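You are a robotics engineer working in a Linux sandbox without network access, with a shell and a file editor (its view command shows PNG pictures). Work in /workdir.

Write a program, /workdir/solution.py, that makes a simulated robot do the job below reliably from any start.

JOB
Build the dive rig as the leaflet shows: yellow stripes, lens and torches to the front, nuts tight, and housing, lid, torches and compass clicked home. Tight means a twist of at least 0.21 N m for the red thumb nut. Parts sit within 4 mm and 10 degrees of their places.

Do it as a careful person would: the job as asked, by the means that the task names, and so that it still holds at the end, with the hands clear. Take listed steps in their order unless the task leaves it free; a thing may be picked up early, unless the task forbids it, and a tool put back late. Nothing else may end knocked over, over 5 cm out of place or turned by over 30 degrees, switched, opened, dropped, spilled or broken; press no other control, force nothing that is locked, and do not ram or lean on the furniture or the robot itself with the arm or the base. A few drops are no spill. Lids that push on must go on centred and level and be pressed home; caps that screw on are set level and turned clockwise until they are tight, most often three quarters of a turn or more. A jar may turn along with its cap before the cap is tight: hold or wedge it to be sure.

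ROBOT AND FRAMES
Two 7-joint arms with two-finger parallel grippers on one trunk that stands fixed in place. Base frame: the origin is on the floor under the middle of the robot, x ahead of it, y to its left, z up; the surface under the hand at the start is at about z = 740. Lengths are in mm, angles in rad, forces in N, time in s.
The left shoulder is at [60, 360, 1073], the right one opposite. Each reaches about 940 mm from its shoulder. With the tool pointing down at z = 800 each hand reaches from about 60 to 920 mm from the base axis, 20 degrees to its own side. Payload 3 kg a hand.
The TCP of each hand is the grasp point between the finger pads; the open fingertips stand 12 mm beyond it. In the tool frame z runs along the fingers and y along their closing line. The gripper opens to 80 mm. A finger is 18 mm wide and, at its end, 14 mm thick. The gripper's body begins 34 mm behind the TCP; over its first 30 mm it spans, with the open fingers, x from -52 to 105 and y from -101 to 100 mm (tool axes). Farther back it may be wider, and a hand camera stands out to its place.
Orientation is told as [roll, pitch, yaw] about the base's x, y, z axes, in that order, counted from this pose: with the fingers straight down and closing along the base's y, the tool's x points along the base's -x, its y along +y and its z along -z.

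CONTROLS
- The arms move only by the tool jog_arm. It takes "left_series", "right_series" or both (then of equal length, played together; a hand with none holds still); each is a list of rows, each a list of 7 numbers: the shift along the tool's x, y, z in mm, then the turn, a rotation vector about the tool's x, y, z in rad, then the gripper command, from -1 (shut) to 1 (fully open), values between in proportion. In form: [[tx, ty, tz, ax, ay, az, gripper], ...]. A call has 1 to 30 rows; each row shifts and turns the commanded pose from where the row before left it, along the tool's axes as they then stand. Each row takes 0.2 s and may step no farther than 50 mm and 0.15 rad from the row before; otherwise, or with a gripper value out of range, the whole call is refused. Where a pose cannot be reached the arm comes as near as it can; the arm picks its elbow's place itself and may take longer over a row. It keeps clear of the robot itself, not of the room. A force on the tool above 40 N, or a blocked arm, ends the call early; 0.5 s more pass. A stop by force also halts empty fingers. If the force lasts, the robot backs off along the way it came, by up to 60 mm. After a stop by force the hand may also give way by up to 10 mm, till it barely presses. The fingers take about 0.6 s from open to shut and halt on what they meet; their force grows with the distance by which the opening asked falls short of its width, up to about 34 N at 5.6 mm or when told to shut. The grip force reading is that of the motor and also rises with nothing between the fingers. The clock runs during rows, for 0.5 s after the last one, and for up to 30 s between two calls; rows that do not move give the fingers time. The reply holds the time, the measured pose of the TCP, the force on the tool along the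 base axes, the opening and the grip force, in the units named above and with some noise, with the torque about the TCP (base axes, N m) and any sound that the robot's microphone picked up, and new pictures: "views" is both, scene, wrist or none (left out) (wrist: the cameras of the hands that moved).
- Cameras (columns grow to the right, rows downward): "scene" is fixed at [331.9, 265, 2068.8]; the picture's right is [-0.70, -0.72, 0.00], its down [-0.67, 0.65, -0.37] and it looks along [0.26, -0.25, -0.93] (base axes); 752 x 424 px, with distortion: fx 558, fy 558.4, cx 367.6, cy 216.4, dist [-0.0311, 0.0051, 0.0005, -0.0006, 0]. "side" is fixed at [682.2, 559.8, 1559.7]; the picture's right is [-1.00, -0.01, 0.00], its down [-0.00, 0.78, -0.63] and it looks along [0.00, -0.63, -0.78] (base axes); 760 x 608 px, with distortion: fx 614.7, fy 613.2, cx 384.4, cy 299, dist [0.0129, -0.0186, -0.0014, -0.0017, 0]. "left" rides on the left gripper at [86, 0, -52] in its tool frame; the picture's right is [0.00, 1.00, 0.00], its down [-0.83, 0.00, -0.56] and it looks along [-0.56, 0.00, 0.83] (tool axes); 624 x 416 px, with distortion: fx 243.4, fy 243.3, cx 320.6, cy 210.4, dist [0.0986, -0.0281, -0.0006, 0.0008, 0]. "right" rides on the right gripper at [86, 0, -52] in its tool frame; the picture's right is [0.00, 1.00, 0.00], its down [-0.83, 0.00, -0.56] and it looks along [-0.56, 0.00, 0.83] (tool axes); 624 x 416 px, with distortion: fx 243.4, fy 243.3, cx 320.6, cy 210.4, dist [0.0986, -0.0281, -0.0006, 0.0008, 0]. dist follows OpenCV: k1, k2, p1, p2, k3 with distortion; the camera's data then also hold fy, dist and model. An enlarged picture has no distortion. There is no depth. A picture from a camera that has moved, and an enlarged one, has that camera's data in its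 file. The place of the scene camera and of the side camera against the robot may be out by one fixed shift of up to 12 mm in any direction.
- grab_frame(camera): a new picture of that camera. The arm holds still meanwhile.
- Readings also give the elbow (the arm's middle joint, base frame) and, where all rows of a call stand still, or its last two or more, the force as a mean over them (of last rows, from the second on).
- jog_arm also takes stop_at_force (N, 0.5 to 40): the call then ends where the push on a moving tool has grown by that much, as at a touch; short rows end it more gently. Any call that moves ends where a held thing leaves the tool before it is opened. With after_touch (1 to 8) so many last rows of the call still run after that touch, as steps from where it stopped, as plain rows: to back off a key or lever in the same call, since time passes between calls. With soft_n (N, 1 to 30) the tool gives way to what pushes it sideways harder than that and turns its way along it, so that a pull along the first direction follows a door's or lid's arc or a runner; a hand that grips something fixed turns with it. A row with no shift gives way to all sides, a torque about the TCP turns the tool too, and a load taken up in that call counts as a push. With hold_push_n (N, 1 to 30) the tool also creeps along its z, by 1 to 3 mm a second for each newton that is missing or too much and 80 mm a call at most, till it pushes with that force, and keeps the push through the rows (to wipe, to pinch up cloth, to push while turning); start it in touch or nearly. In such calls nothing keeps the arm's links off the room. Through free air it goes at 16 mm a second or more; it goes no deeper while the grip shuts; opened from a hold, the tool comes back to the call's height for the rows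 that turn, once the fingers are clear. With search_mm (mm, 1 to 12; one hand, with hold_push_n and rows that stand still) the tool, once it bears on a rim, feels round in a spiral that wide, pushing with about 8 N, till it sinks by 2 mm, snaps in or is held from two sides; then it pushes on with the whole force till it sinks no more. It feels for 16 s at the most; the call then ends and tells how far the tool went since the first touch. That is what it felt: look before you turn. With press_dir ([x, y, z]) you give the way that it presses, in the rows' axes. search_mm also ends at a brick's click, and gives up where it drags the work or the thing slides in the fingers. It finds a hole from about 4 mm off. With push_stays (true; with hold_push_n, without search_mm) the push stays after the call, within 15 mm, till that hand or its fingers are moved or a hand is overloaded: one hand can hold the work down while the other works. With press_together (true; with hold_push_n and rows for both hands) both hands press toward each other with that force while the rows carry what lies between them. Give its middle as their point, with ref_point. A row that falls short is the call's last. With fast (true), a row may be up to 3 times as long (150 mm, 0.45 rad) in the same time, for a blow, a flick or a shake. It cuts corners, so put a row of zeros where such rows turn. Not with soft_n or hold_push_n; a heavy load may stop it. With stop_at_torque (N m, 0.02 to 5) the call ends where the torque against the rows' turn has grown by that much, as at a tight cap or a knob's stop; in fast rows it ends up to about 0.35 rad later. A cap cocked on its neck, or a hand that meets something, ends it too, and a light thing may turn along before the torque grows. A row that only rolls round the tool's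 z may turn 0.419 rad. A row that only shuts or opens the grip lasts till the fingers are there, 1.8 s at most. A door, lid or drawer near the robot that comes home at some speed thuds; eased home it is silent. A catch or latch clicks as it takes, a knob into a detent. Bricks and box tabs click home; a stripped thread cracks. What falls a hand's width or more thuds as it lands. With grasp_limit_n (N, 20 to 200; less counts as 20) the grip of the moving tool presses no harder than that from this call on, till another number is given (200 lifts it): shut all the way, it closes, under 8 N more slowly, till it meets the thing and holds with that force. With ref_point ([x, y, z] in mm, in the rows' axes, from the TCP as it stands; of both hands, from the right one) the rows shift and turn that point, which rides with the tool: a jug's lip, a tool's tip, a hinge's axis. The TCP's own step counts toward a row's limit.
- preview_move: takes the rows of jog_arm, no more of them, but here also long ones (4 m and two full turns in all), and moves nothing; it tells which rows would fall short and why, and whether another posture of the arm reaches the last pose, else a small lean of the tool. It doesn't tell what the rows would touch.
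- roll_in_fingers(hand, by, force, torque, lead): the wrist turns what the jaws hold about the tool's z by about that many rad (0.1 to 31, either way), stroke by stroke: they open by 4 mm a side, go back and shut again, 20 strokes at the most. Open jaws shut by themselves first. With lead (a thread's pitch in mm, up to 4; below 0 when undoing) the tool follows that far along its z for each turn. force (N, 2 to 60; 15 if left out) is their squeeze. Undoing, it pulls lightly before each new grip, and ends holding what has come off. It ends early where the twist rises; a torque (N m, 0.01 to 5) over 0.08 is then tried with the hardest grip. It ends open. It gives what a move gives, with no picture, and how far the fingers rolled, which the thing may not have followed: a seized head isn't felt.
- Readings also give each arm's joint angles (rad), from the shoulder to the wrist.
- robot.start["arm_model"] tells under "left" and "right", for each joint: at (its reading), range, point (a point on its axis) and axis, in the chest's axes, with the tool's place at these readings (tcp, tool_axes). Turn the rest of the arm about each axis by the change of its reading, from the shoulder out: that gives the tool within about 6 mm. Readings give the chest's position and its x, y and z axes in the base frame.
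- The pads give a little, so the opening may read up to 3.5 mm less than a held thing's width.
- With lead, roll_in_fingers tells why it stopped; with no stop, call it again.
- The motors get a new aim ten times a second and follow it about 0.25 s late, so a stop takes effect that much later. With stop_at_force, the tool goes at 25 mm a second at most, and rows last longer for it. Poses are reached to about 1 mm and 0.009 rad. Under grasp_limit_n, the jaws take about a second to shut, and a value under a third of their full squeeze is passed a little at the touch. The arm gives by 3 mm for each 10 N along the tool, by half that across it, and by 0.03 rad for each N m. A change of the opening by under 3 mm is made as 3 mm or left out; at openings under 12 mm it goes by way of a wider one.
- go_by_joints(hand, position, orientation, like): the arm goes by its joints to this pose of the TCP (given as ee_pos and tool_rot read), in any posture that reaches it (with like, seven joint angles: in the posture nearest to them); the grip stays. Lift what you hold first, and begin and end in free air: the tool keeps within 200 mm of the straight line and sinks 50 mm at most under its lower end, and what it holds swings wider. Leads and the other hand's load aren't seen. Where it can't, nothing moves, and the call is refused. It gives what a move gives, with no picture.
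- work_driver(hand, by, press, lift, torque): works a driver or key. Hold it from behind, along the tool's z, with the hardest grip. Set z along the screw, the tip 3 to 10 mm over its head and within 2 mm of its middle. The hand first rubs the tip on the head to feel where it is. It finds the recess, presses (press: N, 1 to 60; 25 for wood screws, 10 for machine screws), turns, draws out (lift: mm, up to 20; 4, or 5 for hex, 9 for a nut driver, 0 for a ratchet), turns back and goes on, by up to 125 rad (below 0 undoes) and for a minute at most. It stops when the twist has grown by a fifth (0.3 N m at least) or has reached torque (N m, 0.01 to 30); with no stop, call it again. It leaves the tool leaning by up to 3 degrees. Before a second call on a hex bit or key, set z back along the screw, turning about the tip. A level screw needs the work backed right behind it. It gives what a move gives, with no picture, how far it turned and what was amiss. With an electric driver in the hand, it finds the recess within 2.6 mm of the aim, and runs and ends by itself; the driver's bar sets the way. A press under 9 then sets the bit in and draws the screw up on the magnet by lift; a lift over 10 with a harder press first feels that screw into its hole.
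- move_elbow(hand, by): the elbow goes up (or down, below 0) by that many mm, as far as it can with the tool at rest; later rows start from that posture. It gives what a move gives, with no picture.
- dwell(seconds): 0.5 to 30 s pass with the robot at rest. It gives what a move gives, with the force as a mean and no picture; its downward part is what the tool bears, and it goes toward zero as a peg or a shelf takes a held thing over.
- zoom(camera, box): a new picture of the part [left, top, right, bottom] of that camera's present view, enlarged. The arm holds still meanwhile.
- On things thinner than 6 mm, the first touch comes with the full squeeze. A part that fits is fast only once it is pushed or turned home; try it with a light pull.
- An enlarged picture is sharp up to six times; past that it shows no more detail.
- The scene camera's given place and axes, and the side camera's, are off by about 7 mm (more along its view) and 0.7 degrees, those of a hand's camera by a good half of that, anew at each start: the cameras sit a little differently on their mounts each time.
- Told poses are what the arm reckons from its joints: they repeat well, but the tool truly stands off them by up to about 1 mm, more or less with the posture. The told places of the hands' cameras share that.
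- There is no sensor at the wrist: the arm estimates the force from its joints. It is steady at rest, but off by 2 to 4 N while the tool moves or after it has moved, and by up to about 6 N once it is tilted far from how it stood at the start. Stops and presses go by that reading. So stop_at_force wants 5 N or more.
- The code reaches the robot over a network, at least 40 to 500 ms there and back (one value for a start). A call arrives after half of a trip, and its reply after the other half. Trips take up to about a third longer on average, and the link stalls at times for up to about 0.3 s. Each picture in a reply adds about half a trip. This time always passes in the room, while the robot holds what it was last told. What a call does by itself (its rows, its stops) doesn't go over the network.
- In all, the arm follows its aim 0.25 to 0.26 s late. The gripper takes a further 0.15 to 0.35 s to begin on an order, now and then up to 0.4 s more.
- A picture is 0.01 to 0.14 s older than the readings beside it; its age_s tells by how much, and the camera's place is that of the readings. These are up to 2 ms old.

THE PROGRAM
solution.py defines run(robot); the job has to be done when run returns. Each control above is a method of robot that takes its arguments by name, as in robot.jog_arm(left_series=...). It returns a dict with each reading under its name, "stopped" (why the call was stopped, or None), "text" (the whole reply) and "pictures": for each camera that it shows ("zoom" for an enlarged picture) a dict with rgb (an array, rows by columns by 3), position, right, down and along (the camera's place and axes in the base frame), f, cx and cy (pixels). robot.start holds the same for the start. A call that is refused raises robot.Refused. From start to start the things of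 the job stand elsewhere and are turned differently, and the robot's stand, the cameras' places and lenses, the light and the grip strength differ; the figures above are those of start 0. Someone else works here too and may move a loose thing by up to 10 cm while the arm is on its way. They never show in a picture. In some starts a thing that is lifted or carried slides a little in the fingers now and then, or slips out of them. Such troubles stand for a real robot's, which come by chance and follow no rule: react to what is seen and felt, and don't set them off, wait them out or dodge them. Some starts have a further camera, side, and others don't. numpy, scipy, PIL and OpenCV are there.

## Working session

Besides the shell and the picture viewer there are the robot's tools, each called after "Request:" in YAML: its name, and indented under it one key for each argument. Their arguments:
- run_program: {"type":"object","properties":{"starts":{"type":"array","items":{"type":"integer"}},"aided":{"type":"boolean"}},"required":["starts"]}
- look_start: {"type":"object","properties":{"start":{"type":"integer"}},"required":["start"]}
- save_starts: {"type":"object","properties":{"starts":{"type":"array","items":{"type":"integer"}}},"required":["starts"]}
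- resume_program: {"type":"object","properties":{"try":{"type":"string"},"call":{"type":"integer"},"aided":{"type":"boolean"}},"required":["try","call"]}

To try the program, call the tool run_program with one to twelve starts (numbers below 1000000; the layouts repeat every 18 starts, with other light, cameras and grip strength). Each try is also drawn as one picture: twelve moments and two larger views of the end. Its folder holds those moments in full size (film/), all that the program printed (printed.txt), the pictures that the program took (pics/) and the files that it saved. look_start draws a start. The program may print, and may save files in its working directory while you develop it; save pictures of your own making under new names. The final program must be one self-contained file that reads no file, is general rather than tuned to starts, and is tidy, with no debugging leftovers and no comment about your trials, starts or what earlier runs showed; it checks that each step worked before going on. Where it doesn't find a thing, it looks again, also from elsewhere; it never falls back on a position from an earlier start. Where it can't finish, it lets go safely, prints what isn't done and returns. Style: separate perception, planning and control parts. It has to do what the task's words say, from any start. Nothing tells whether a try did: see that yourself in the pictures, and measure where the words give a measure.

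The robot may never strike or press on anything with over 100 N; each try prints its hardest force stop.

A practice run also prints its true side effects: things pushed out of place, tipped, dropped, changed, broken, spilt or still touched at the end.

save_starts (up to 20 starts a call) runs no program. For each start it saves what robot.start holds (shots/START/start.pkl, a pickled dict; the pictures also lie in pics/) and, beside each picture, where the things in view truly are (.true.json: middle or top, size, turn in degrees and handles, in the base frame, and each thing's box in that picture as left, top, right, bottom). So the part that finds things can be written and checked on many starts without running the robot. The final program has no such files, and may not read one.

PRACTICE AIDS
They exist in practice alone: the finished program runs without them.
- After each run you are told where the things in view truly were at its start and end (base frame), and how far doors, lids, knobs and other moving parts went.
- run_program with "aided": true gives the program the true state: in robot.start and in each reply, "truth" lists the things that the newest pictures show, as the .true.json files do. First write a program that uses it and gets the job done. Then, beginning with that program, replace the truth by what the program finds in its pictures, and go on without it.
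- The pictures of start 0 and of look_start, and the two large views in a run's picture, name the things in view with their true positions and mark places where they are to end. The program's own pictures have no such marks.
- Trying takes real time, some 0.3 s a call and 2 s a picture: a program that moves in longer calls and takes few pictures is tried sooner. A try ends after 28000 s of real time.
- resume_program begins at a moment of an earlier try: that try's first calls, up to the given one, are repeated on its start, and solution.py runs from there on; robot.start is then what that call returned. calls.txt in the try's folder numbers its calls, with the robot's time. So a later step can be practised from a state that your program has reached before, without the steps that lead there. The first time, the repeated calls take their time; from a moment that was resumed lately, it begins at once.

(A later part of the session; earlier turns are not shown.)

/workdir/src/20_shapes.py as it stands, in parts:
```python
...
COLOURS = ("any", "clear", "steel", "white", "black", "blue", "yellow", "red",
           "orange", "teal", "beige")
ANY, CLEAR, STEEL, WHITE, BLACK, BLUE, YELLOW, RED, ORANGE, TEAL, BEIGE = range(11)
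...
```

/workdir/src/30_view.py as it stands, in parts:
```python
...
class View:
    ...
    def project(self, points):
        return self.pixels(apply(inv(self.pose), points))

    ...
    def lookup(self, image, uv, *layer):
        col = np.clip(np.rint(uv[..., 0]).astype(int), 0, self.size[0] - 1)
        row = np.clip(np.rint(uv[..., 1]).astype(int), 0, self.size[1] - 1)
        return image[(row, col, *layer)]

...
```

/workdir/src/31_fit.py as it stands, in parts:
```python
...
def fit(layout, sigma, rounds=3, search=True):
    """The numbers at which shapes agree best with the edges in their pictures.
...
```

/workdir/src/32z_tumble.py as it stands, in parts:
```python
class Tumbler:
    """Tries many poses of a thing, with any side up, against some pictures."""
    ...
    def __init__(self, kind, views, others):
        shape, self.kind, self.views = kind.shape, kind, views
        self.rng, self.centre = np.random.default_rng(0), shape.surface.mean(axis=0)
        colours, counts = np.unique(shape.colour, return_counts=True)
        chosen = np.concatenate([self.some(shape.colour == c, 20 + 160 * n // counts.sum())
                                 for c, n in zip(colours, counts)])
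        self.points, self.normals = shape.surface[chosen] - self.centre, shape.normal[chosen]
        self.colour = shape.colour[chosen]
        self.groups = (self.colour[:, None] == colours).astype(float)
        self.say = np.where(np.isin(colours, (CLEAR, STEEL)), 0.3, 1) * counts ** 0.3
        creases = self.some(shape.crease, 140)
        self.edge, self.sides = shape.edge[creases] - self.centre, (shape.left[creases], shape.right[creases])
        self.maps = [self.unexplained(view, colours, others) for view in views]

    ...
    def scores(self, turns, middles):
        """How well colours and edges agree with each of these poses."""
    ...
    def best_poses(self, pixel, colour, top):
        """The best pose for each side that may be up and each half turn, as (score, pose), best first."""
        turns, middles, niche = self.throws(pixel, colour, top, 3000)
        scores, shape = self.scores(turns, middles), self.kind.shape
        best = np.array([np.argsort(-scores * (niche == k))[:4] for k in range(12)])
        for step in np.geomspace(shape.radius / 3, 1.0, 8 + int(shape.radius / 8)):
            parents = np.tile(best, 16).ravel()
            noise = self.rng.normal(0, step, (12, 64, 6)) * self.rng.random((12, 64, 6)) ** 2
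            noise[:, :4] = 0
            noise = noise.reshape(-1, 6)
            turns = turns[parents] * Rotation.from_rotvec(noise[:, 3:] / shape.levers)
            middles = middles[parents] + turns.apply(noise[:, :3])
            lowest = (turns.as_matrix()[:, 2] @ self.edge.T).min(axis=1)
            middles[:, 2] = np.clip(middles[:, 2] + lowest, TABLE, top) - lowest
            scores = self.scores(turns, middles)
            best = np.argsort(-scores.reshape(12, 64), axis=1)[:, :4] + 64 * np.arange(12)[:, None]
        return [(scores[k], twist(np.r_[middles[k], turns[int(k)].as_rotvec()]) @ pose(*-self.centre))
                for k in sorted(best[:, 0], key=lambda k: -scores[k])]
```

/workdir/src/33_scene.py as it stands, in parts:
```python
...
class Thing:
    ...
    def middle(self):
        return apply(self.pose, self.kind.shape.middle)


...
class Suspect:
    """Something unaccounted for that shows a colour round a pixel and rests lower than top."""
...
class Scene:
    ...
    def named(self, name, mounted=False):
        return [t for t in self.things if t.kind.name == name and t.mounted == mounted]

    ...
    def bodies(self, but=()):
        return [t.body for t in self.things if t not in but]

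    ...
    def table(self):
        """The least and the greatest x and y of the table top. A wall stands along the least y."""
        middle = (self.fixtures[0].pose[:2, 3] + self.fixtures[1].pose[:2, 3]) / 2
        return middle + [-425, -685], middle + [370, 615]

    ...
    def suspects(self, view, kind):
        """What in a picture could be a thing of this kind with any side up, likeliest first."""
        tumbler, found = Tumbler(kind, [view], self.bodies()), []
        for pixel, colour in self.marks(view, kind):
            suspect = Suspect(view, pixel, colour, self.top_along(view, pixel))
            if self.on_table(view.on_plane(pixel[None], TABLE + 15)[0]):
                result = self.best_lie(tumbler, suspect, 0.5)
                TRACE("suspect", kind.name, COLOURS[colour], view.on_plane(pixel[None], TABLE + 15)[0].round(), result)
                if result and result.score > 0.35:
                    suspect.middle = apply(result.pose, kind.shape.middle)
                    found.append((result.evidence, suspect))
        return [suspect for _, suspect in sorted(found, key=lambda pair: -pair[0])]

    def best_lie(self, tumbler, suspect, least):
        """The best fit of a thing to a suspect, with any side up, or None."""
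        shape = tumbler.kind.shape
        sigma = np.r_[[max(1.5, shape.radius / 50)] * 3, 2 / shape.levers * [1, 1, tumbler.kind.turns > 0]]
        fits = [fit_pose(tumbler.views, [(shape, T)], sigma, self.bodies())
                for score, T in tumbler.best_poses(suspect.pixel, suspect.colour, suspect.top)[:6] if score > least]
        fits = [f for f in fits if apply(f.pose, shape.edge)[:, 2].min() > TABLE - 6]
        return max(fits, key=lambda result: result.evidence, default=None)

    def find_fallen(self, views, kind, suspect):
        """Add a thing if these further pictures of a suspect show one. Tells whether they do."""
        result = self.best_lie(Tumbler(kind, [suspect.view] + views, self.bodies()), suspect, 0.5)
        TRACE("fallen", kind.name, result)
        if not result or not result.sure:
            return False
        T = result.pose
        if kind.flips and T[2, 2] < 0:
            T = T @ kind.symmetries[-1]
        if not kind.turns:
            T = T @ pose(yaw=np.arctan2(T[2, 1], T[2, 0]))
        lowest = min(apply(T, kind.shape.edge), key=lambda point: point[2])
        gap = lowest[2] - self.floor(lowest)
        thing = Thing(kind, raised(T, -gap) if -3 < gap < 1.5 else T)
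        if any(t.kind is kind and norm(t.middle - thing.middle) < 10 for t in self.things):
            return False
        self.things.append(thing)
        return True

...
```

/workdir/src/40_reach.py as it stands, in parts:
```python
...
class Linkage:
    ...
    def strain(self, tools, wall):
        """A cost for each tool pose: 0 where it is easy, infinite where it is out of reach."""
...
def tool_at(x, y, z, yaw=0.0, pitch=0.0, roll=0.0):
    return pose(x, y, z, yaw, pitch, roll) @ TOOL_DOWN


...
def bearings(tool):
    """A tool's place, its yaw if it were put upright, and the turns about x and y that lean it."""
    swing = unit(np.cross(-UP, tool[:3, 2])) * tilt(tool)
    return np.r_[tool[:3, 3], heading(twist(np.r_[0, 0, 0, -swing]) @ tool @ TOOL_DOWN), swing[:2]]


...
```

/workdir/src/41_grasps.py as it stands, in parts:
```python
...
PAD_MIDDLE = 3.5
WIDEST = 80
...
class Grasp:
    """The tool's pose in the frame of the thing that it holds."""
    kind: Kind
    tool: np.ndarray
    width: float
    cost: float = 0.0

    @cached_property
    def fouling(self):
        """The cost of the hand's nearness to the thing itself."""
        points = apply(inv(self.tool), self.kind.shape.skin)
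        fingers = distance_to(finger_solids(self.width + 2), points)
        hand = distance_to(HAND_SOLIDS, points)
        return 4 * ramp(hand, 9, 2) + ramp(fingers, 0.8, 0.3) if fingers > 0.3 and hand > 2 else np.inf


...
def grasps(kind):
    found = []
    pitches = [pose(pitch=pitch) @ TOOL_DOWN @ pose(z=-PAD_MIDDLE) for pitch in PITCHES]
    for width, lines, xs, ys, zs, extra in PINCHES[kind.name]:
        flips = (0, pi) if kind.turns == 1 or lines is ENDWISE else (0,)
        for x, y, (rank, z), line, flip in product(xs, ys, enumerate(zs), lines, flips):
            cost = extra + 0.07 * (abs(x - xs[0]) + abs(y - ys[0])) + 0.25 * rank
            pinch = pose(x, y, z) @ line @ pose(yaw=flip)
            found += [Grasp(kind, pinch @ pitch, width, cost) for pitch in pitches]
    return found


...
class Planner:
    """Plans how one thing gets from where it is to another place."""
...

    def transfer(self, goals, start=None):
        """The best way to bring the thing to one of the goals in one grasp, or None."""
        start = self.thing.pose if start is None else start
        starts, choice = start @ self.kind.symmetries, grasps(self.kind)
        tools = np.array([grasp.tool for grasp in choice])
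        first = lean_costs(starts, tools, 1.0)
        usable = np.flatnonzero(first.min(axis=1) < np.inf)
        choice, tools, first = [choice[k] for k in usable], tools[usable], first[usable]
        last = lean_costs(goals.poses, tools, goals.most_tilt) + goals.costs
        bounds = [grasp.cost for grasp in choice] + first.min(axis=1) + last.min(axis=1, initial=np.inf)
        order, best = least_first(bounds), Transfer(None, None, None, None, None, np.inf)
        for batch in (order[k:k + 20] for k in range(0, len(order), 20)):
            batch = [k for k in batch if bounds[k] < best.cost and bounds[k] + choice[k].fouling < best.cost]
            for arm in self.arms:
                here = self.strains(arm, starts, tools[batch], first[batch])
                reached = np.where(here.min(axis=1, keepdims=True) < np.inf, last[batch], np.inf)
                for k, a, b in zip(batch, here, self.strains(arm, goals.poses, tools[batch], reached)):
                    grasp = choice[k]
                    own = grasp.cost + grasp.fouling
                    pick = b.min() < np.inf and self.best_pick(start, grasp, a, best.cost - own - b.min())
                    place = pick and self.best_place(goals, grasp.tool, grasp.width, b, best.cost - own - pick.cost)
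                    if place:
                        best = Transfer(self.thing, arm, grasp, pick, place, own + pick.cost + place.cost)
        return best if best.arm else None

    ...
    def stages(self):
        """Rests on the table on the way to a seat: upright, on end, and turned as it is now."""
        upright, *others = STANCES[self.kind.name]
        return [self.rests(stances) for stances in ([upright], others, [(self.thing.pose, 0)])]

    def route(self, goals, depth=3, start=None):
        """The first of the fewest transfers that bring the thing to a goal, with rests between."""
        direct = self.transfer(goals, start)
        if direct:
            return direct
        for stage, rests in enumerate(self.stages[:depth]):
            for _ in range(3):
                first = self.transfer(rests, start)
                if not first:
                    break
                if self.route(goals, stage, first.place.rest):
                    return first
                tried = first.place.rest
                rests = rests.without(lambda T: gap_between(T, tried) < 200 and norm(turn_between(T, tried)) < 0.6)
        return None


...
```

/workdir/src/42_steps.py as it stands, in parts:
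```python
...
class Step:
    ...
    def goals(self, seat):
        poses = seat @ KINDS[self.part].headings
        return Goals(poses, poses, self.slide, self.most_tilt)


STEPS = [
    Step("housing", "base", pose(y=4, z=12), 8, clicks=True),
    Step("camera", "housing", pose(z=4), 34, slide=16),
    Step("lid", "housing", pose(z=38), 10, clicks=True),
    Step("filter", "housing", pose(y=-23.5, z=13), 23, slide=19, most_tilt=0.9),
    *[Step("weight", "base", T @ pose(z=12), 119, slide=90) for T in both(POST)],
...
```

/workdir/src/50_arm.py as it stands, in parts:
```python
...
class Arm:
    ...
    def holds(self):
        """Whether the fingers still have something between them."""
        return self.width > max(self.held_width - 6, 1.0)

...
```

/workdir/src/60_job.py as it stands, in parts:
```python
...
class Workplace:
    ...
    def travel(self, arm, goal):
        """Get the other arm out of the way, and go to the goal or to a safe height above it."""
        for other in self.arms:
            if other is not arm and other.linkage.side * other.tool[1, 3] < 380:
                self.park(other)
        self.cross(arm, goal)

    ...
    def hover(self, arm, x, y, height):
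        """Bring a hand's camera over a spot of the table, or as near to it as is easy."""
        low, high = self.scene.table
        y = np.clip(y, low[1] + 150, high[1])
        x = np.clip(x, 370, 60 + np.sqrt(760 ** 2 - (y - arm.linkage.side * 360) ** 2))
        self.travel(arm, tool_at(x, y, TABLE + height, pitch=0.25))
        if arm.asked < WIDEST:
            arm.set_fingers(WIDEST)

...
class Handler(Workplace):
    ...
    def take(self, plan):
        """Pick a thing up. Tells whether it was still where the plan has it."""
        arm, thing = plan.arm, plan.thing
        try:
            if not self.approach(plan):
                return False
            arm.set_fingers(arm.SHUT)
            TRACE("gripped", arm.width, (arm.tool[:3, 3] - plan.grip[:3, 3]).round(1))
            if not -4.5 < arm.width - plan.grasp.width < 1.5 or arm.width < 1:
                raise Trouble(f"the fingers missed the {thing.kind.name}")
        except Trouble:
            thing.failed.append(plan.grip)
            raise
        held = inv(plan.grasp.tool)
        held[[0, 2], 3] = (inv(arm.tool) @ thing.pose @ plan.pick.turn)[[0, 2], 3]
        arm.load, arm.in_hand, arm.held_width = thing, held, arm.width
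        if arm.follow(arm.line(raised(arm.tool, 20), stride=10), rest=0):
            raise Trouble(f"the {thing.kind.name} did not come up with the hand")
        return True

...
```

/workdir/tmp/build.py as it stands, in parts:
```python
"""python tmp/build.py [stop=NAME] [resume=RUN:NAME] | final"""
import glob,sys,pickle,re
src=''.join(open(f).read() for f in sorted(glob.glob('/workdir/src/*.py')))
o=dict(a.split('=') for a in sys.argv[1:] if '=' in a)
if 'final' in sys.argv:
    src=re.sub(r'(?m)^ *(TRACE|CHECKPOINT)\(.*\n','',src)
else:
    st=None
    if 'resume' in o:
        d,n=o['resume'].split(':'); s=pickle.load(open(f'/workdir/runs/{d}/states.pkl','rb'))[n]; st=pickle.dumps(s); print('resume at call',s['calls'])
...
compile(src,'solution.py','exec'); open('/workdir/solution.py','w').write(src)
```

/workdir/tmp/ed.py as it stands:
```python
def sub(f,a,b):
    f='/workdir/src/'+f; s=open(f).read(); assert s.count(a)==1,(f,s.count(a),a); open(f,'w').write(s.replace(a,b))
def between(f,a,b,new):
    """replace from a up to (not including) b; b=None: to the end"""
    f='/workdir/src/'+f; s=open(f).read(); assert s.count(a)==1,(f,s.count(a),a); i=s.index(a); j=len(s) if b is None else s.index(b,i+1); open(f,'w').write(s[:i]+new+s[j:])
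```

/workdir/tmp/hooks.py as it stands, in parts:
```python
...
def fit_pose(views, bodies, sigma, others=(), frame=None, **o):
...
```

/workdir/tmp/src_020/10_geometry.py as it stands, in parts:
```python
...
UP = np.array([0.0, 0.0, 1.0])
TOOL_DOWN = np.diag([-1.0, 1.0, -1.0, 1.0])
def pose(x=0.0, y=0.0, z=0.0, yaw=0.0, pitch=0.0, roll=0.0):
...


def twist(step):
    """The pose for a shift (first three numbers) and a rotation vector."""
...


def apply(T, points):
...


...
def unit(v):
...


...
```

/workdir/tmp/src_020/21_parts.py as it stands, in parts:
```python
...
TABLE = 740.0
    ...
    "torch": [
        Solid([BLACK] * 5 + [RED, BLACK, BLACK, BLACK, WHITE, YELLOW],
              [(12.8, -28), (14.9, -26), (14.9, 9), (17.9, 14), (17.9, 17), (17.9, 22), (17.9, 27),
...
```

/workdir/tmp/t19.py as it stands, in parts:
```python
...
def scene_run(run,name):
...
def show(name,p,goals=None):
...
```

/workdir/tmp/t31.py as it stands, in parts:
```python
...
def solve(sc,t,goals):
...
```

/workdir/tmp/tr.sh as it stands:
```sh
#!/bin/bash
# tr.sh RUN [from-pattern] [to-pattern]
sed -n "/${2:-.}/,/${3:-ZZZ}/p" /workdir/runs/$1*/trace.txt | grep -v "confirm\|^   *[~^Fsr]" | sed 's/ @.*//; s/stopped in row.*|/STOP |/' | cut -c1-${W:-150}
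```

```bash
cd /workdir/tmp; cat > e1.py <<'E'
from ed import *
sub('32z_tumble.py','''        shape, self.kind, self.views = kind.shape, kind, views
''','''        shape, self.kind, self.views, self.others = kind.shape, kind, views, others
''')
sub('32z_tumble.py','''                for k in sorted(best[:, 0], key=lambda k: -scores[k])]
''','''                for k in sorted(best[:, 0], key=lambda k: -scores[k])]

    def best_fit(self, guesses):
        """The best fit to the pictures' edges from any of these poses, or None."""
        shape = self.kind.shape
        sigma = np.r_[[max(1.5, shape.radius / 50)] * 3, 2 / shape.levers * [1, 1, self.kind.turns > 0]]
        fits = [fit_pose(self.views, [(shape, T)], sigma, self.others, T @ pose(*self.centre)) for T in guesses]
        return max((result for result in fits if apply(result.pose, shape.edge)[:, 2].min() > TABLE - 6),
                   key=lambda result: result.evidence, default=None)

    def best_lie(self, suspect, rounds=0):
        """The best fit to a suspect with any side up, or None. Each round tries it turned a little."""
        guesses = self.best_poses(suspect.pixel, suspect.colour, suspect.top)[:6]
        result = self.best_fit(T for score, T in guesses if score > 0.5)
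        axes = np.diag(np.minimum(10 / self.kind.shape.levers, 0.3))
        turns = [pose(*self.centre) @ twist(np.r_[0, 0, 0, turn]) @ pose(*-self.centre) for turn in np.r_[axes, -axes]]
        for extra in [[]] + [turns] * rounds:
            if result and result.score > 0.22:
                result = self.best_fit(result.pose @ turn for turn in [pose(), *extra])
        return result
''')
between('33_scene.py','    def best_lie(','    def find_fallen','')
sub('33_scene.py','self.best_lie(tumbler, suspect, 0.5)','tumbler.best_lie(suspect)')
sub('33_scene.py','self.best_lie(Tumbler(kind, [suspect.view] + views, self.bodies()), suspect, 0.5)','Tumbler(kind, [suspect.view] + views, self.bodies()).best_lie(suspect, rounds=1)')
sub('60_job.py','''        low, high = self.scene.table
        y = np.clip(y, low[1] + 150, high[1])
        x = np.clip(x, 370, 60 + np.sqrt(760 ** 2 - (y - arm.linkage.side * 360) ** 2))
        self.travel(arm, tool_at(x, y, TABLE + height, pitch=0.25))
''','''        spots = np.linspace([max(x, 370), y], [520, arm.linkage.side * 250], 30)
        tools = np.array([tool_at(*spot, TABLE + height, pitch=0.25) for spot in spots])
        self.travel(arm, tools[np.argmax(arm.linkage.strain(tools, self.scene.table[0][1]) < 2.2)])
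''')
# loose grasps
sub('41_grasps.py','''    """The tool's pose in the frame of the thing that it holds."""
    kind: Kind
    tool: np.ndarray
    width: float
    cost: float = 0.0
''','''    """The tool's pose in the frame of the thing that it holds. The fingers shut to no less than least."""
    kind: Kind
    tool: np.ndarray
    width: float
    least: float
    cost: float
''')
sub('41_grasps.py','''            found += [Grasp(kind, pinch @ pitch, width, cost) for pitch in pitches]
    return found
''','''            found += [Grasp(kind, pinch @ pitch, width, max(width - 4.5, 1), cost) for pitch in pitches]
    return found


def rough_grasps(thing):
    """Pinches from all round a thing as it lies. It may swing into line as the fingers shut."""
    points, found = apply(thing.pose, thing.kind.shape.surface), []
    centre = points.mean(axis=0)
    for yaw, rise in product(np.arange(24) * pi / 12, (0, 4, 8, 12)):
        pinch = pose(*centre + rise * UP, yaw)
        local = apply(inv(pinch), points)
        across = local[(np.abs(local[:, 0]) < 16) & (local[:, 2] > -14), 1]
        if len(across) and np.ptp(across) < WIDEST - 7 and centre[2] + rise < points[:, 2].max() + 4:
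            pinch = inv(thing.pose) @ pinch @ pose(y=(across.min() + across.max()) / 2)
            found += [Grasp(thing.kind, pinch @ pose(pitch=pitch) @ TOOL_DOWN @ pose(z=-PAD_MIDDLE),
                            np.ptp(across), 1, 10 + np.ptp(across) / 15 + rise / 4) for pitch in np.arange(-4, 5) * 0.24]
    return found
''')
sub('41_grasps.py','''    def transfer(self, goals, start=None):
        """The best way to bring the thing to one of the goals in one grasp, or None."""
        start = self.thing.pose if start is None else start
        starts, choice = start @ self.kind.symmetries, grasps(self.kind)
''','''    def transfer(self, goals, start=None, rough=False):
        """The best way to bring the thing to one of the goals in one grasp, or None."""
        start = self.thing.pose if start is None else start
        starts, choice = start @ self.kind.symmetries, grasps(self.kind) + (rough_grasps(self.thing) if rough else [])
''')
sub('41_grasps.py','first = self.transfer(rests, start)\n','first = self.transfer(rests, start, rough=rests is self.stages[-1])\n')
sub('60_job.py','''            if not -4.5 < arm.width - plan.grasp.width < 1.5 or arm.width < 1:''','''            if not plan.grasp.least < arm.width < plan.grasp.width + 1.5:''')
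E
python e1.py; cat > t35.py <<'E'
from t31 import *
np.set_printoptions(precision=3,suppress=True,linewidth=200)
sc=scene_run('021_start1','T103'); 
t=min(sc.named('torch'),key=lambda t:t.middle[0]); print(t.middle,t.pose[2])
R=Run('021_start1')
for k in (15,91,177,236):
    f=R.fit(k); t0=time.time(); v=f['views'][0]
    tb=Tumbler(t.kind,f['views'],f['others']); r=tb.best_lie(Suspect(v,v.project(t.middle),RED,758),1)
    print(k,round(r.edges,2),round(r.colours,2),apply(r.pose,t.kind.shape.middle),r.pose[2],'%.1fs'%(time.time()-t0))
    if k==15: T=r.pose
t.pose=T
g=STEPS[-1].goals(sc.named('bar',True)[0].pose@STEPS[-1].seat); t0=time.time()
p=Planner(sc,arms,t).route(g); print(show('',p),time.time()-t0); print(bearings(p.grip),p.pick.opening,p.place.rest[:3,3])
print(solve(sc,t,g))
E
python t35.py
```

```text
[558.272  83.412 759.688] [  0.977  -0.058  -0.205 766.032]
15 0.62 0.95 [557.909  83.111 754.498] [  0.987  -0.068   0.144 750.034] 4.6s
91 0.23 0.83 [560.886  84.375 769.821] [  0.912   0.234  -0.336 780.232] 3.1s
177 0.2 0.81 [552.615  74.701 771.915] [  0.022   0.996  -0.081 774.419] 2.9s
236 0.51 0.79 [545.343 105.228 752.321] [ -0.951  -0.069   0.301 743.006] 4.0s
 l c10.3 w30 0.15>0.15 T 2.103551149368286
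[570.263 104.093 758.415  -2.65    0.145   0.037] 37 [472.901 269.387 750.516]
(True, [' l c10.3 w30 0.15>0.15 T', ' l c10.2 w56 0.80>-0.63 T', ' l c1.3 w30 0.21>0.21'])
```

```bash
cd /workdir/tmp; cat > t35.py <<'E'
from t31 import *
np.set_printoptions(precision=3,suppress=True,linewidth=200)
sc=scene_run('021_start1','T103'); 
t=min(sc.named('torch'),key=lambda t:t.middle[0]); sc.things.remove(t)
R=Run('021_start1'); T0=None
for k in (15,91,177,236):
    f=R.fit(k); t0=time.time(); v=f['views'][0]
    S=sc.suspects(v,t.kind); print(k,[(s.middle.round(),COLOURS[s.colour]) for s in S],'%.1fs'%(time.time()-t0))
    for s in S[:2]:
        t0=time.time()
        tb=Tumbler(t.kind,f['views'],f['others']); r=tb.best_lie(s,1)
        if T0 is None: T0=r.pose
        print('   ',round(r.edges,2),round(r.colours,2),apply(r.pose,t.kind.shape.middle),r.pose[2],'%.1fs'%(time.time()-t0))
        print('      true',tb.scores(Rotation.from_matrix(T0[None,:3,:3]),apply(T0,tb.centre)[None]),[(round(a,2),b[2,:3].round(1)) for a,b in tb.best_poses(s.pixel,s.colour,s.top)[:4]])
for T in (T0,tb.best_poses(s.pixel,s.colour,s.top)[0][1]):
  for v,m in zip(tb.views,tb.maps):
    P=apply(T,tb.points+tb.centre); seen=np.maximum(unit(v.pose[:3,3]-apply(T,tb.centre))@T[:3,:3]@tb.normals.T,0); fo=v.lookup(m,v.project(P),tb.colour)
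    print([COLOURS[c] for c in np.unique(tb.colour)],(seen*fo)@tb.groups/(seen@tb.groups+1e-9),seen@tb.groups/tb.groups.sum(0),tb.say)
E
python t35.py
```

```text
15 [(array([556.,  83., 757.]), 'red')] 7.8s
    0.63 0.86 [557.874  83.099 754.584] [  0.987  -0.069   0.145 750.09 ] 4.3s
      true [0.654] [(np.float64(0.77), array([ 0.9,  0.3, -0.1])), (np.float64(0.74), array([-0.,  1., -0.])), (np.float64(0.74), array([ 0. ,  1. , -0.1])), (np.float64(0.7), array([ 0.3,  0.3, -0.9]))]
91 [] 7.5s
177 [(array([555.,  82., 755.]), 'red')] 3.1s
    0.58 0.85 [557.739  83.002 754.222] [  0.985  -0.07    0.156 749.393] 4.2s
      true [0.667] [(np.float64(0.73), array([1. , 0.2, 0.1])), (np.float64(0.72), array([0.2, 1. , 0. ])), (np.float64(0.72), array([ 0.1,  1. , -0. ])), (np.float64(0.67), array([-0.2,  0.3, -0.9]))]
236 [(array([557.,  83., 757.]), 'black'), (array([557.,  83., 762.]), 'red')] 7.1s
    0.65 0.92 [557.808  83.096 754.194] [  0.985  -0.067   0.159 749.284] 4.2s
      true [0.65] [(np.float64(0.77), array([ 1. ,  0.3, -0.1])), (np.float64(0.71), array([ 0.,  1., -0.])), (np.float64(0.7), array([ 0.3,  0.3, -0.9])), (np.float64(0.68), array([ 0. ,  1. , -0.1]))]
    0.64 0.93 [557.795  83.095 754.136] [  0.985  -0.069   0.157 749.265] 4.1s
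      true [0.65] [(np.float64(0.77), array([1. , 0.3, 0.1])), (np.float64(0.73), array([ 0.,  1., -0.])), (np.float64(0.71), array([ 0.1,  1. , -0.1])), (np.float64(0.68), array([ 0.4,  0.3, -0.9]))]
['steel', 'white', 'black', 'yellow', 'red'] [0.885 0.04  0.893 0.    0.956] [0.235 0.281 0.234 0.281 0.313] [0.914 3.398 7.289 2.297 3.577]
['steel', 'white', 'black', 'yellow', 'red'] [0.577 0.    0.997 0.    0.971] [0.176 0.054 0.23  0.054 0.334] [0.914 3.398 7.289 2.297 3.577]
['steel', 'white', 'black', 'yellow', 'red'] [0.998 0.    1.    0.    0.987] [0.191 0.    0.264 0.    0.314] [0.914 3.398 7.289 2.297 3.577]
['steel', 'white', 'black', 'yellow', 'red'] [0.993 0.    0.996 0.589 0.975] [0.27  0.346 0.246 0.346 0.285] [0.914 3.398 7.289 2.297 3.577]
['steel', 'white', 'black', 'yellow', 'red'] [1.    0.    0.775 0.    0.947] [0.186 0.    0.252 0.    0.321] [0.914 3.398 7.289 2.297 3.577]
['steel', 'white', 'black', 'yellow', 'red'] [1.    0.    0.722 0.    0.898] [0.184 0.    0.263 0.    0.321] [0.914 3.398 7.289 2.297 3.577]
['steel', 'white', 'black', 'yellow', 'red'] [0.966 0.    0.889 0.    0.948] [0.222 0.    0.304 0.    0.276] [0.914 3.398 7.289 2.297 3.577]
['steel', 'white', 'black', 'yellow', 'red'] [1.    0.    0.856 0.    1.   ] [0.246 0.042 0.268 0.042 0.292] [0.914 3.398 7.289 2.297 3.577]
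```

```bash
cd /workdir/tmp; sed -n 1,153p ../src/20_shapes.py; cat t29.py
```

```text
# ----------------------------------------------------------------------------
# Shapes: every thing is a union of profiles swept round a rectangle
# ----------------------------------------------------------------------------

COLOURS = ("any", "clear", "steel", "white", "black", "blue", "yellow", "red",
           "orange", "teal", "beige")
ANY, CLEAR, STEEL, WHITE, BLACK, BLUE, YELLOW, RED, ORANGE, TEAL, BEIGE = range(11)


@dataclass
class Solid:
    """A profile of (radius, height) points, swept round a rectangle's outline.

    The profile runs up the outer wall. With a core of zero the solid is round.
    ends is "caps", "loop" (a tube) or "hole" (a pocket in another solid).
    """
    colour: object
    profile: list
    core: tuple = (0.0, 0.0)
    at: np.ndarray = field(default_factory=pose)
    ends: str = "caps"


def slab(colour, size, z, corner=0.3, bevel=0.0, at=None):
    """A block from height z[0] to z[1] with round corners and bevelled rims."""
    low, high = z
    profile = [(corner, low), (corner, high)]
    if bevel:
        profile = [(corner - bevel, low), (corner, low + bevel),
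                   (corner, high - bevel), (corner - bevel, high)]
    return Solid(colour, profile, (size[0] / 2 - corner, size[1] / 2 - corner),
                 pose() if at is None else at)


def outline(core, radius, steps=8):
    """The corners of a rounded rectangle, and the outward way of each side."""
    corner = max(radius, 0.0)
    half = np.maximum(np.array(core) + radius - corner, 0.0)
    angle = (np.arange(4)[:, None] + np.linspace(0, 1, steps + 1)) * pi / 2
    signs = np.repeat([[1, 1], [-1, 1], [-1, -1], [1, -1]], steps + 1, axis=0)
    angle = angle.ravel()
    points = signs * half + corner * np.c_[np.cos(angle), np.sin(angle)]
    middle = (angle + np.r_[angle[1:], 2 * pi]) / 2
    return points, np.c_[np.cos(middle), np.sin(middle)]


def along_ring(points, spacing):
    """Evenly spaced points on a closed line, with the side each lies on."""
    sides = np.roll(points, -1, axis=0) - points
    ends = np.r_[0, np.cumsum(norm(sides, axis=1))]
    count = max(int(round(ends[-1] / spacing)), 8)
    s = (np.arange(count) + 0.5) * ends[-1] / count
    side = np.clip(np.searchsorted(ends, s) - 1, 0, len(points) - 1)
    return points[side] + unit(sides[side]) * (s - ends[side])[:, None], side


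class Shape:
    """Sample points of a thing's edges and surface, and its triangles."""

    def __init__(self, solids, spacing=2.0):
        self.solids = solids
        edges, surface, triangles = [], [], []
        for number, solid in enumerate(solids):
            self._sweep(number, solid, spacing, edges, surface, triangles)
        (self.edge, self.tangent, self.left, self.right, self.edge_colours,
         self.crease, self.tag) = (np.concatenate(c) for c in zip(*edges))
        self.surface, self.normal, self.colour = (np.concatenate(c) for c in zip(*surface))
        self.triangles, self.facing, self.paint = (np.concatenate(c) for c in zip(*triangles))
        self.low, self.high = self.edge.min(axis=0), self.edge.max(axis=0)
        self.middle = (self.low + self.high) / 2
        self.radius = float(norm(self.edge - self.middle, axis=1).max())
        self.levers = np.array([norm(np.delete(self.edge - self.middle, k, 1), axis=1).max() for k in range(3)])
        self.skin = np.concatenate([self.edge, self.surface])
        self.shell = np.concatenate([self.edge[self.crease], self.surface])
        self._drop_covered_surface()

    @staticmethod
    def _sweep(number, solid, spacing, edges, surface, triangles):
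        profile = [tuple(map(float, p)) for p in solid.profile]
        inner = -min(solid.core)
        if solid.ends == "caps":
            profile = [(inner, profile[0][1])] + profile + [(inner, profile[-1][1])]
        elif solid.ends == "loop":
            profile = profile + profile[:1]
        else:
            profile = [(profile[0][0] + 0.3, profile[0][1])] + profile
        count = len(profile) - 1
        colours = np.broadcast_to(solid.colour, count)
        R = solid.at[:3, :3]
        way = outline(solid.core, 1.0)[1]

        def ring(radius, z):
            flat = outline(solid.core, radius)[0]
            return apply(solid.at, np.c_[flat, np.full(len(flat), z)])

        def add_edges(points, tangent, left, right, pair, crease, index):
            n = len(points)
            edges.append((points, unit(tangent), left, right, np.tile(pair, (n, 1)),
                          np.full(n, crease), np.tile([number, index], (n, 1))))

        rings = [ring(*p) for p in profile]
        steps = np.diff(profile, axis=0)
        flat = unit(np.c_[steps[:, 1], -steps[:, 0]])
        normals = [np.c_[way * n[0], np.full(len(way), n[1])] @ R.T for n in flat]
        for j in range(count):
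            a, b, length = rings[j], rings[j + 1], norm(steps[j])
            a2, b2 = np.roll(a, -1, axis=0), np.roll(b, -1, axis=0)
            if solid.ends != "hole":
                faces = np.concatenate([np.stack([a, a2, b2], 1), np.stack([a, b2, b], 1)])
                keep = norm(np.cross(faces[:, 1] - faces[:, 0], faces[:, 2] - faces[:, 0]), axis=1) > 1e-6
                triangles.append((faces[keep], np.tile(normals[j], (2, 1))[keep],
                                  np.full(keep.sum(), colours[j])))
                rows = max(int(round(length / (1.6 * spacing))), int(length > 1.8))
                for share in (np.arange(rows) + 0.5) / max(rows, 1):
                    points, side = along_ring(ring(*(profile[j] + share * steps[j])), 1.6 * spacing)
                    surface.append((points, normals[j][side], np.full(len(side), colours[j])))
                rows = int(round(length / spacing)) if abs(flat[j, 0]) > 0.3 else 0
                for share in (np.arange(rows) + 0.5) / max(rows, 1):
                    add_edges(a + share * (b - a), b - a, np.roll(normals[j], 1, axis=0),
                              normals[j], [colours[j]] * 2, False, -1)
            if j > 0 or solid.ends == "loop":
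                crease = flat[j] @ flat[j - 1] < 0.9 or colours[j] != colours[j - 1]
                points, side = along_ring(a, spacing)
                add_edges(points, (a2 - a)[side], normals[j][side], normals[j - 1][side],
                          [colours[j], colours[j - 1]], crease, j - (solid.ends != "loop"))

    def _drop_covered_surface(self):
        """Leave out surface points that lie under a stripe or in another solid."""
        keep = np.ones(len(self.surface), bool)
        for solid in self.solids:
            radius, z = np.array(solid.profile, float).T
            if solid.ends == "loop":
                continue
            local = apply(inv(solid.at), self.surface + 0.05 * self.normal)
            out = box_distance(local[:, :2], 0, np.array(solid.core)) - radius.min()
            top = z.max() + (0.5 if solid.ends == "hole" else 0)
            keep &= ~((out < 0) & (local[:, 2] > z.min()) & (local[:, 2] < top))
        self.surface, self.normal, self.colour = self.surface[keep], self.normal[keep], self.colour[keep]


class Wire:
    """Straight edges, each a (start, end, colour to its right), seen from one side."""

    def __init__(self, lines, facing):
        counts = [max(int(norm(b - a) / 0.8), 4) for a, b, _ in lines]
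        self.edge = np.concatenate([np.linspace(a, b, n) for (a, b, _), n in zip(lines, counts)])
        self.tangent = np.repeat([unit(b - a) for a, b, _ in lines], counts, axis=0)
        self.edge_colours = np.repeat([(ANY, colour) for _, _, colour in lines], counts, axis=0)
        self.left = self.right = np.tile(facing, (len(self.edge), 1))
        self.crease = np.ones(len(self.edge), bool)
        self.surface = self.normal = self.facing = np.zeros((0, 3))
        self.triangles, self.paint = np.zeros((0, 3, 3)), np.zeros(0, int)
        self.colour, self.middle, self.radius = np.zeros(0, int), np.zeros(3), 0.0
from t28 import *
out=[]
def TR(*a): out.append(a)
lib.TRACE=TR
ims=[];labs=[];res={}
for tag,d,sc,R in items():
    if sys.argv[1:] and d['name'] not in sys.argv[1:]: continue
    kind=KINDS[d['name']]; wide=R.view(*d['wide']); vs=[R.view(*v) for v in d['views']]
    t0=time.time(); del out[:]; S=sc.suspects(wide,kind); t1=time.time()
    txt=' '.join('%s%s@%.0f'%(a[2][0],'-' if not a[4] else '%.2f'%a[4].score,norm(a[3][:2]-d['spot'][:2])) for a in out)
    near=[s for s in S if norm(np.cross(d["spot"]-wide.pose[:3,3],unit(s.middle-wide.pose[:3,3])))<(25 if kind.name not in('compass','bar') else 90)]
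    ok=bool(near) and sc.find_fallen(vs,kind,near[0])
    t=sc.things[-1]
    print(tag,kind.name,'%.0fs'%(t1-t0),txt,'| rank',S.index(near[0]) if near else None,'of',len(S),ok,'%.2f'%out[-1][2].score if near and out[-1][2] else '',(t.middle-d['spot']).round() if ok else '')
    if ok: ims.append(crop(vs[0],[t.body],156)); labs.append(tag); res[tag]=(kind.name,t.pose)
sheet(ims,'m1.png',9,labs)
if not sys.argv[1:]: pickle.dump(res,open('fallen.pkl','wb'))
```

```bash
cd /workdir/tmp; python - <<'E'
from ed import *
sub('21_parts.py','[RED, BLACK, BLACK, BLACK, WHITE, YELLOW]','[RED, BLACK, BLACK, BLACK, STEEL, ANY]')
sub('32z_tumble.py','np.isin(colours, (CLEAR, STEEL))','np.isin(colours, (ANY, CLEAR, STEEL))')
E
python t35.py | head -14;  python t29.py torch | cut -c1-220
```

```text
15 [(array([556.,  82., 759.]), 'black'), (array([556.,  82., 757.]), 'red')] 7.9s
    0.65 0.97 [557.857  83.102 754.545] [  0.987  -0.07    0.145 750.06 ] 4.2s
      true [0.914] [(np.float64(0.92), array([ 1. , -0.1,  0.2])), (np.float64(0.87), array([-0. , -0.1, -1. ])), (np.float64(0.8), array([-0.5, -0.1, -0.9])), (np.float64(0.72), array([ 0.1,  1. , -0.1]))]
    0.65 0.97 [557.891  83.109 754.528] [  0.987  -0.066   0.146 750.023] 3.9s
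      true [0.914] [(np.float64(0.92), array([ 1. , -0.1,  0. ])), (np.float64(0.89), array([ 1. , -0. , -0.1])), (np.float64(0.86), array([ 0.1, -0.1, -1. ])), (np.float64(0.83), array([-0.7, -0.1, -0.7]))]
91 [(array([553.,  87., 775.]), 'red'), (array([554.,  82., 758.]), 'black')] 7.3s
    0.67 0.96 [557.669  83.018 754.563] [  0.985  -0.07    0.16  749.604] 4.0s
      true [0.906] [(np.float64(0.92), array([ 1. , -0.1,  0.1])), (np.float64(0.92), array([ 1. , -0.1,  0. ])), (np.float64(0.88), array([-0.3, -0.1, -1. ])), (np.float64(0.79), array([-1. , -0.1, -0.1]))]
    0.67 0.96 [557.659  83.01  754.554] [  0.985  -0.071   0.16  749.604] 3.8s
      true [0.906] [(np.float64(0.92), array([ 1. , -0.1,  0.1])), (np.float64(0.87), array([-0.2, -0.1, -1. ])), (np.float64(0.87), array([-0.4, -0.1, -0.9])), (np.float64(0.73), array([0.1, 1. , 0. ]))]
177 [(array([555.,  82., 754.]), 'red')] 2.8s
    0.59 0.96 [557.722  82.997 754.225] [  0.985  -0.071   0.156 749.385] 3.9s
      true [0.883] [(np.float64(0.9), array([ 1. , -0.1,  0.1])), (np.float64(0.85), array([-0.4, -0.1, -0.9])), (np.float64(0.84), array([-0.4, -0.1, -0.9])), (np.float64(0.69), array([ 0.7, -0.1,  0.7]))]
236 [(array([557.,  83., 755.]), 'red'), (array([554.,  82., 768.]), 'black')] 7.6s
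6.11 torch 8s b-@166 b0.05@65 b-@234 b0.17@247 b0.20@142 b0.48@13 b0.23@257 b-@138 b0.51@37 b0.12@220 b0.14@306 b-@325 b0.11@273 b0.18@297 b0.13@414 r-@170 r0.49@30 | rank 0 of 3 True 0.45 [ -4. -27.   0.]
6.13 torch 8s b0.19@50 b-@284 b-@90 b-@195 b0.09@252 b0.14@133 b-@264 b-@321 b0.51@184 b-@233 b0.29@293 b0.19@501 b0.05@460 b-@541 b0.13@526 b0.06@542 r0.08@216 r0.10@268 r0.50@214 | rank None of 2 False  
7.9 torch 5s b0.69@6 b0.22@376 b-@149 b-@170 b-@146 b0.28@264 b0.24@347 b0.20@500 b0.23@506 b0.09@612 r0.69@16 r-@322 | rank 0 of 2 True 0.70 [-1.  0. -0.]
8.9 torch 8s b0.29@129 b0.71@8 b-@276 b-@88 b0.10@198 b0.06@323 b-@172 b-@273 b-@272 b-@303 b-@362 b-@326 b0.12@343 b0.12@370 b0.13@663 b0.10@443 b0.15@405 b0.13@527 b0.18@478 r-@147 | rank 0 of 1 True 0.69 [-1. -1.  0.]
8.12 torch 8s b-@213 b-@265 b-@350 b-@92 b0.25@34 b0.51@12 b-@285 b-@99 b-@163 b-@385 b-@284 b-@472 b0.12@504 b-@363 b-@346 r0.11@181 r-@283 r-@282 r0.65@52 r0.60@20 | rank 0 of 3 True 0.63 [-0. -2.  0.]
```

```bash
cd /workdir; python tmp/build.py resume=020_start1:T504
```

```text
resume at call 504
```

Request:
resume_program:
  try: "020_start1"
  call: 504

```text
start 1: the program ran to its end; ended at 1357 s after 163 calls; force stops 0; side effects: none; picture: runs/022_start1/film.png
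truly, at the start (base frame, mm): blue rig base middle [728.0, 23.0, 805.0], turned -179.0 degrees; steel trim weight middle [810.0, 121.0, 746.0], turned -112.0 degrees; black hand grip middle [846.0, 307.0, 786.0], turned -148.0 degrees; steel trim weight middle [631.0, 123.0, 746.0], turned 47.0 degrees; black hand grip middle [709.0, 161.0, 782.0], turned -122.0 degrees; white rig camera middle [866.0, 118.0, 762.0], turned 92.0 degrees; orange slide filter middle [635.0, 233.0, 766.0], turned -92.0 degrees; blue top bar middle [723.0, -357.0, 771.0], turned 0.0 degrees; yellow float middle [686.0, -146.0, 762.0], turned 51.0 degrees; yellow float middle [741.0, -275.0, 766.0], turned -90.0 degrees; open-top rig housing middle [752.0, 342.0, 763.0], turned -92.0 degrees; teal housing lid middle [627.0, 346.0, 752.0], turned -92.0 degrees; red thumb nut middle [673.0, -207.0, 752.0], turned -90.0 degrees; red thumb nut middle [673.0, -275.0, 752.0], turned -90.0 degrees; black dive torch middle [819.0, -213.0, 779.0], turned -90.0 degrees; black dive torch middle [819.0, -281.0, 779.0], turned -90.0 degrees
truly, at the end (base frame, mm): blue rig base middle [473.0, 1.0, 805.0], turned -89.0 degrees; steel trim weight middle [475.0, -90.0, 758.0], turned 114.0 degrees; black hand grip middle [475.0, -90.0, 806.0], turned 33.0 degrees; steel trim weight middle [472.0, 93.0, 758.0], turned 17.0 degrees; black hand grip middle [472.0, 94.0, 806.0], turned -121.0 degrees; white rig camera middle [476.0, 2.0, 778.0], turned -89.0 degrees; orange slide filter middle [454.0, 1.0, 785.0], turned 91.0 degrees; blue top bar middle [474.0, 2.0, 865.0], turned -89.0 degrees; yellow float middle [475.0, -44.0, 878.0], turned 52.0 degrees; yellow float middle [472.0, 48.0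, 878.0], turned -87.0 degrees; open-top rig housing middle [472.0, 1.0, 771.0], turned -89.0 degrees; teal housing lid middle [477.0, 1.0, 798.0], turned 91.0 degrees; red thumb nut middle [474.0, -91.0, 864.0], turned 147.0 degrees; red thumb nut middle [472.0, 93.0, 864.0], turned -168.0 degrees; black dive torch middle [475.0, -132.0, 879.0], turned -89.0 degrees; black dive torch middle [472.0, 136.0, 879.0], turned -90.0 degrees
Trying again: the right arm did not get through (stopped in row 10 (right hand): the held thing left the tool; the commanded pose is now the measured one).
Trying again: the hand met something on its way to the torch.
Trying again: the hand met something on its way to the torch.
Trying again: the hand met something on its way to the torch.
Trying again: the hand met something on its way to the torch.
Trying again: the hand met something on its way to the torch.
Trying again: the hand met something on its way to the torch.
Trying again: the hand met something on its way to the torch.
not done []
calls 163 t 1356.4 cpu 18
```

```bash
cd /workdir; W=170 bash tmp/tr.sh 022_start1 | grep -v suspect | head -70
```

```text
[3] held torch #0 e0.81 c0.99 n280 in1.0 x=0.2,-0.051,1.33,-0,0.004,0
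[5]    ! jog_arm 1042.70 STOP | 
[5] set down [0.2 0.3 0.2] 1.20
[8] ===== base t=1046.4 cpu 1
[8] ===== 14_torch t=1046.4 cpu 1
[8] plan torch True 1.00 0.00 w 29.80
[11] take torch right [ 819.93 -212.62  795.24   -0.      0.     -0.  ] 46 [-26.5 -72.5]
[16] gripped 28.90 [-0.   0.5  0.5]
[18]    ! jog_arm 1068.50 STOP | 
[18] TROUBLE the right arm did not get through (stopped in row 10 (right hand): the held thing left the tool; the commanded pose is now the measured one)
[18] ===== T18 t=1068.5 cpu 2
[30] fallen torch #34 e0.65 c0.98 n1736 in1.0 x=0.004,-0.004,-0.001,0.24,0.001,0
[30] plan torch True 1.20 0.00 w 29.80
[33] take torch right [ 478.31 -302.62  787.2     3.14    0.      0.1 ] 46 [-33.3 -60. ]
[38] gripped 28.90 [0.3 0.5 0.9]
[42] held torch #39 e0.66 c1.00 n532 in1.0 x=0.66,-0.041,-0.75,-0.009,0.001,-0
[42] rig #40 e0.67 c0.90 n994 in1.0 x=-0.57,1.6,-0.83,-0
[42] carrier bar #41 e0.74 c0.92 n572 in0.7 x=0.094,0.17,0.22,-0
[42] miss [1.24 0.71] [ 0.007 -0.006 -0.002] 43.82
[45] held torch #42 e0.64 c0.93 n532 in1.0 x=-0.037,-0.034,0.009,0.001,-0,0.001
[45] rig #43 e0.73 c0.90 n864 in0.9 x=0.12,-0.33,0.069,-0.001
[45] carrier bar #44 e0.75 c0.87 n489 in0.6 x=0.075,0.29,0.21,0.001
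[45] miss [ 0.06 -0.21] [ 0.003  0.005 -0.   ] 13.84
[45] drop 0.00 0.00
[48] inserted 1.70 [1.  0.2 6.7] 0.40
[49]    ! jog_arm 1133.40 STOP | heard: snap
[49] pressed [ 1.9 -0.4  1.6] 1
[53] seated torch #45 e0.68 c0.99 n502 in1.0 x=-0.11,0.86,0.89,0.005,0.007,-0.013
[53] ===== 15_torch t=1137.0 cpu 11
[53] plan torch True 8.50 0.00 w 56
[56] take torch right [700.49 -45.22 760.06   2.31  -0.64  -0.46] 72 [-0.2 -5.6]
[58]    ! jog_arm 1152.90 STOP | the right forearm leant on something, up to 46 N / hardest press of base, trunk or arm so far: 45 N
[58] TROUBLE the hand met something on its way to the torch
[58] ===== T58 t=1152.9 cpu 11
[59]    ! jog_arm 1154.60  | the right forearm leant on something, up to 9 N / hardest press of base, trunk or arm so far: 45 N
[60]    ! jog_arm 1156.70  | hardest press of base, trunk or arm so far: 45 N
[60] plan torch True 11.50 0.00 w 56
[61]    ! jog_arm 1158.40  | hardest press of base, trunk or arm so far: 45 N
[62]    ! jog_arm 1159.70  | hardest press of base, trunk or arm so far: 45 N
[63] take torch right [699.94 -45.79 759.95   2.31  -0.64  -0.46] 72 [-0.1 -5.5]
[64]    ! jog_arm 1161.80  | hardest press of base, trunk or arm so far: 45 N
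[65]    ! jog_arm 1164.30 STOP | the right forearm leant on something, up to 45 N / hardest press of base, trunk or arm so far: 45 N
[65] TROUBLE the hand met something on its way to the torch
[65] ===== T65 t=1164.3 cpu 11
[66]    ! jog_arm 1165.80  | the right forearm leant on something, up to 7 N / hardest press of base, trunk or arm so far: 45 N
[67]    ! jog_arm 1167.80  | hardest press of base, trunk or arm so far: 45 N
[67] plan torch True 14.50 0.00 w 56
[68]    ! jog_arm 1169.70  | hardest press of base, trunk or arm so far: 45 N
[69]    ! jog_arm 1171.00  | hardest press of base, trunk or arm so far: 45 N
[70] take torch right [699.86 -45.72 759.86   2.31  -0.64  -0.46] 72 [ 0.  -5.4]
[71]    ! jog_arm 1173.30  | hardest press of base, trunk or arm so far: 45 N
[72]    ! jog_arm 1175.20 STOP | the right forearm leant on something, up to 17 N / hardest press of base, trunk or arm so far: 45 N
[72] TROUBLE the hand met something on its way to the torch
[72] ===== T72 t=1175.2 cpu 12
[73]    ! jog_arm 1176.90  | hardest press of base, trunk or arm so far: 45 N
[74]    ! jog_arm 1178.90  | hardest press of base, trunk or arm so far: 45 N
[74] plan torch True 18.50 0.00 w 56
[75]    ! jog_arm 1180.70  | hardest press of base, trunk or arm so far: 45 N
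[76]    ! jog_arm 1182.00  | hardest press of base, trunk or arm so far: 45 N
[77] take torch right [699.76 -45.65 759.74   2.31  -0.64  -0.46] 63 [-0.2 -5.3]
[78]    ! jog_arm 1184.20  | hardest press of base, trunk or arm so far: 45 N
[79]    ! jog_arm 1186.70 STOP | the right forearm leant on something, up to 46 N / hardest press of base, trunk or arm so far: 45 N
[79] TROUBLE the hand met something on its way to the torch
[79] ===== T79 t=1186.7 cpu 12
[80]    ! jog_arm 1188.40  | hardest press of base, trunk or arm so far: 45 N
[81]    ! jog_arm 1190.60  | hardest press of base, trunk or arm so far: 45 N
[81] plan torch True 21.50 0.00 w 56
[82]    ! jog_arm 1192.30  | hardest press of base, trunk or arm so far: 45 N
[83]    ! jog_arm 1194.00  | hardest press of base, trunk or arm so far: 45 N
[84] take torch right [699.91 -45.7  759.65   2.31  -0.64  -0.46] 63 [-0.1 -5.2]
```

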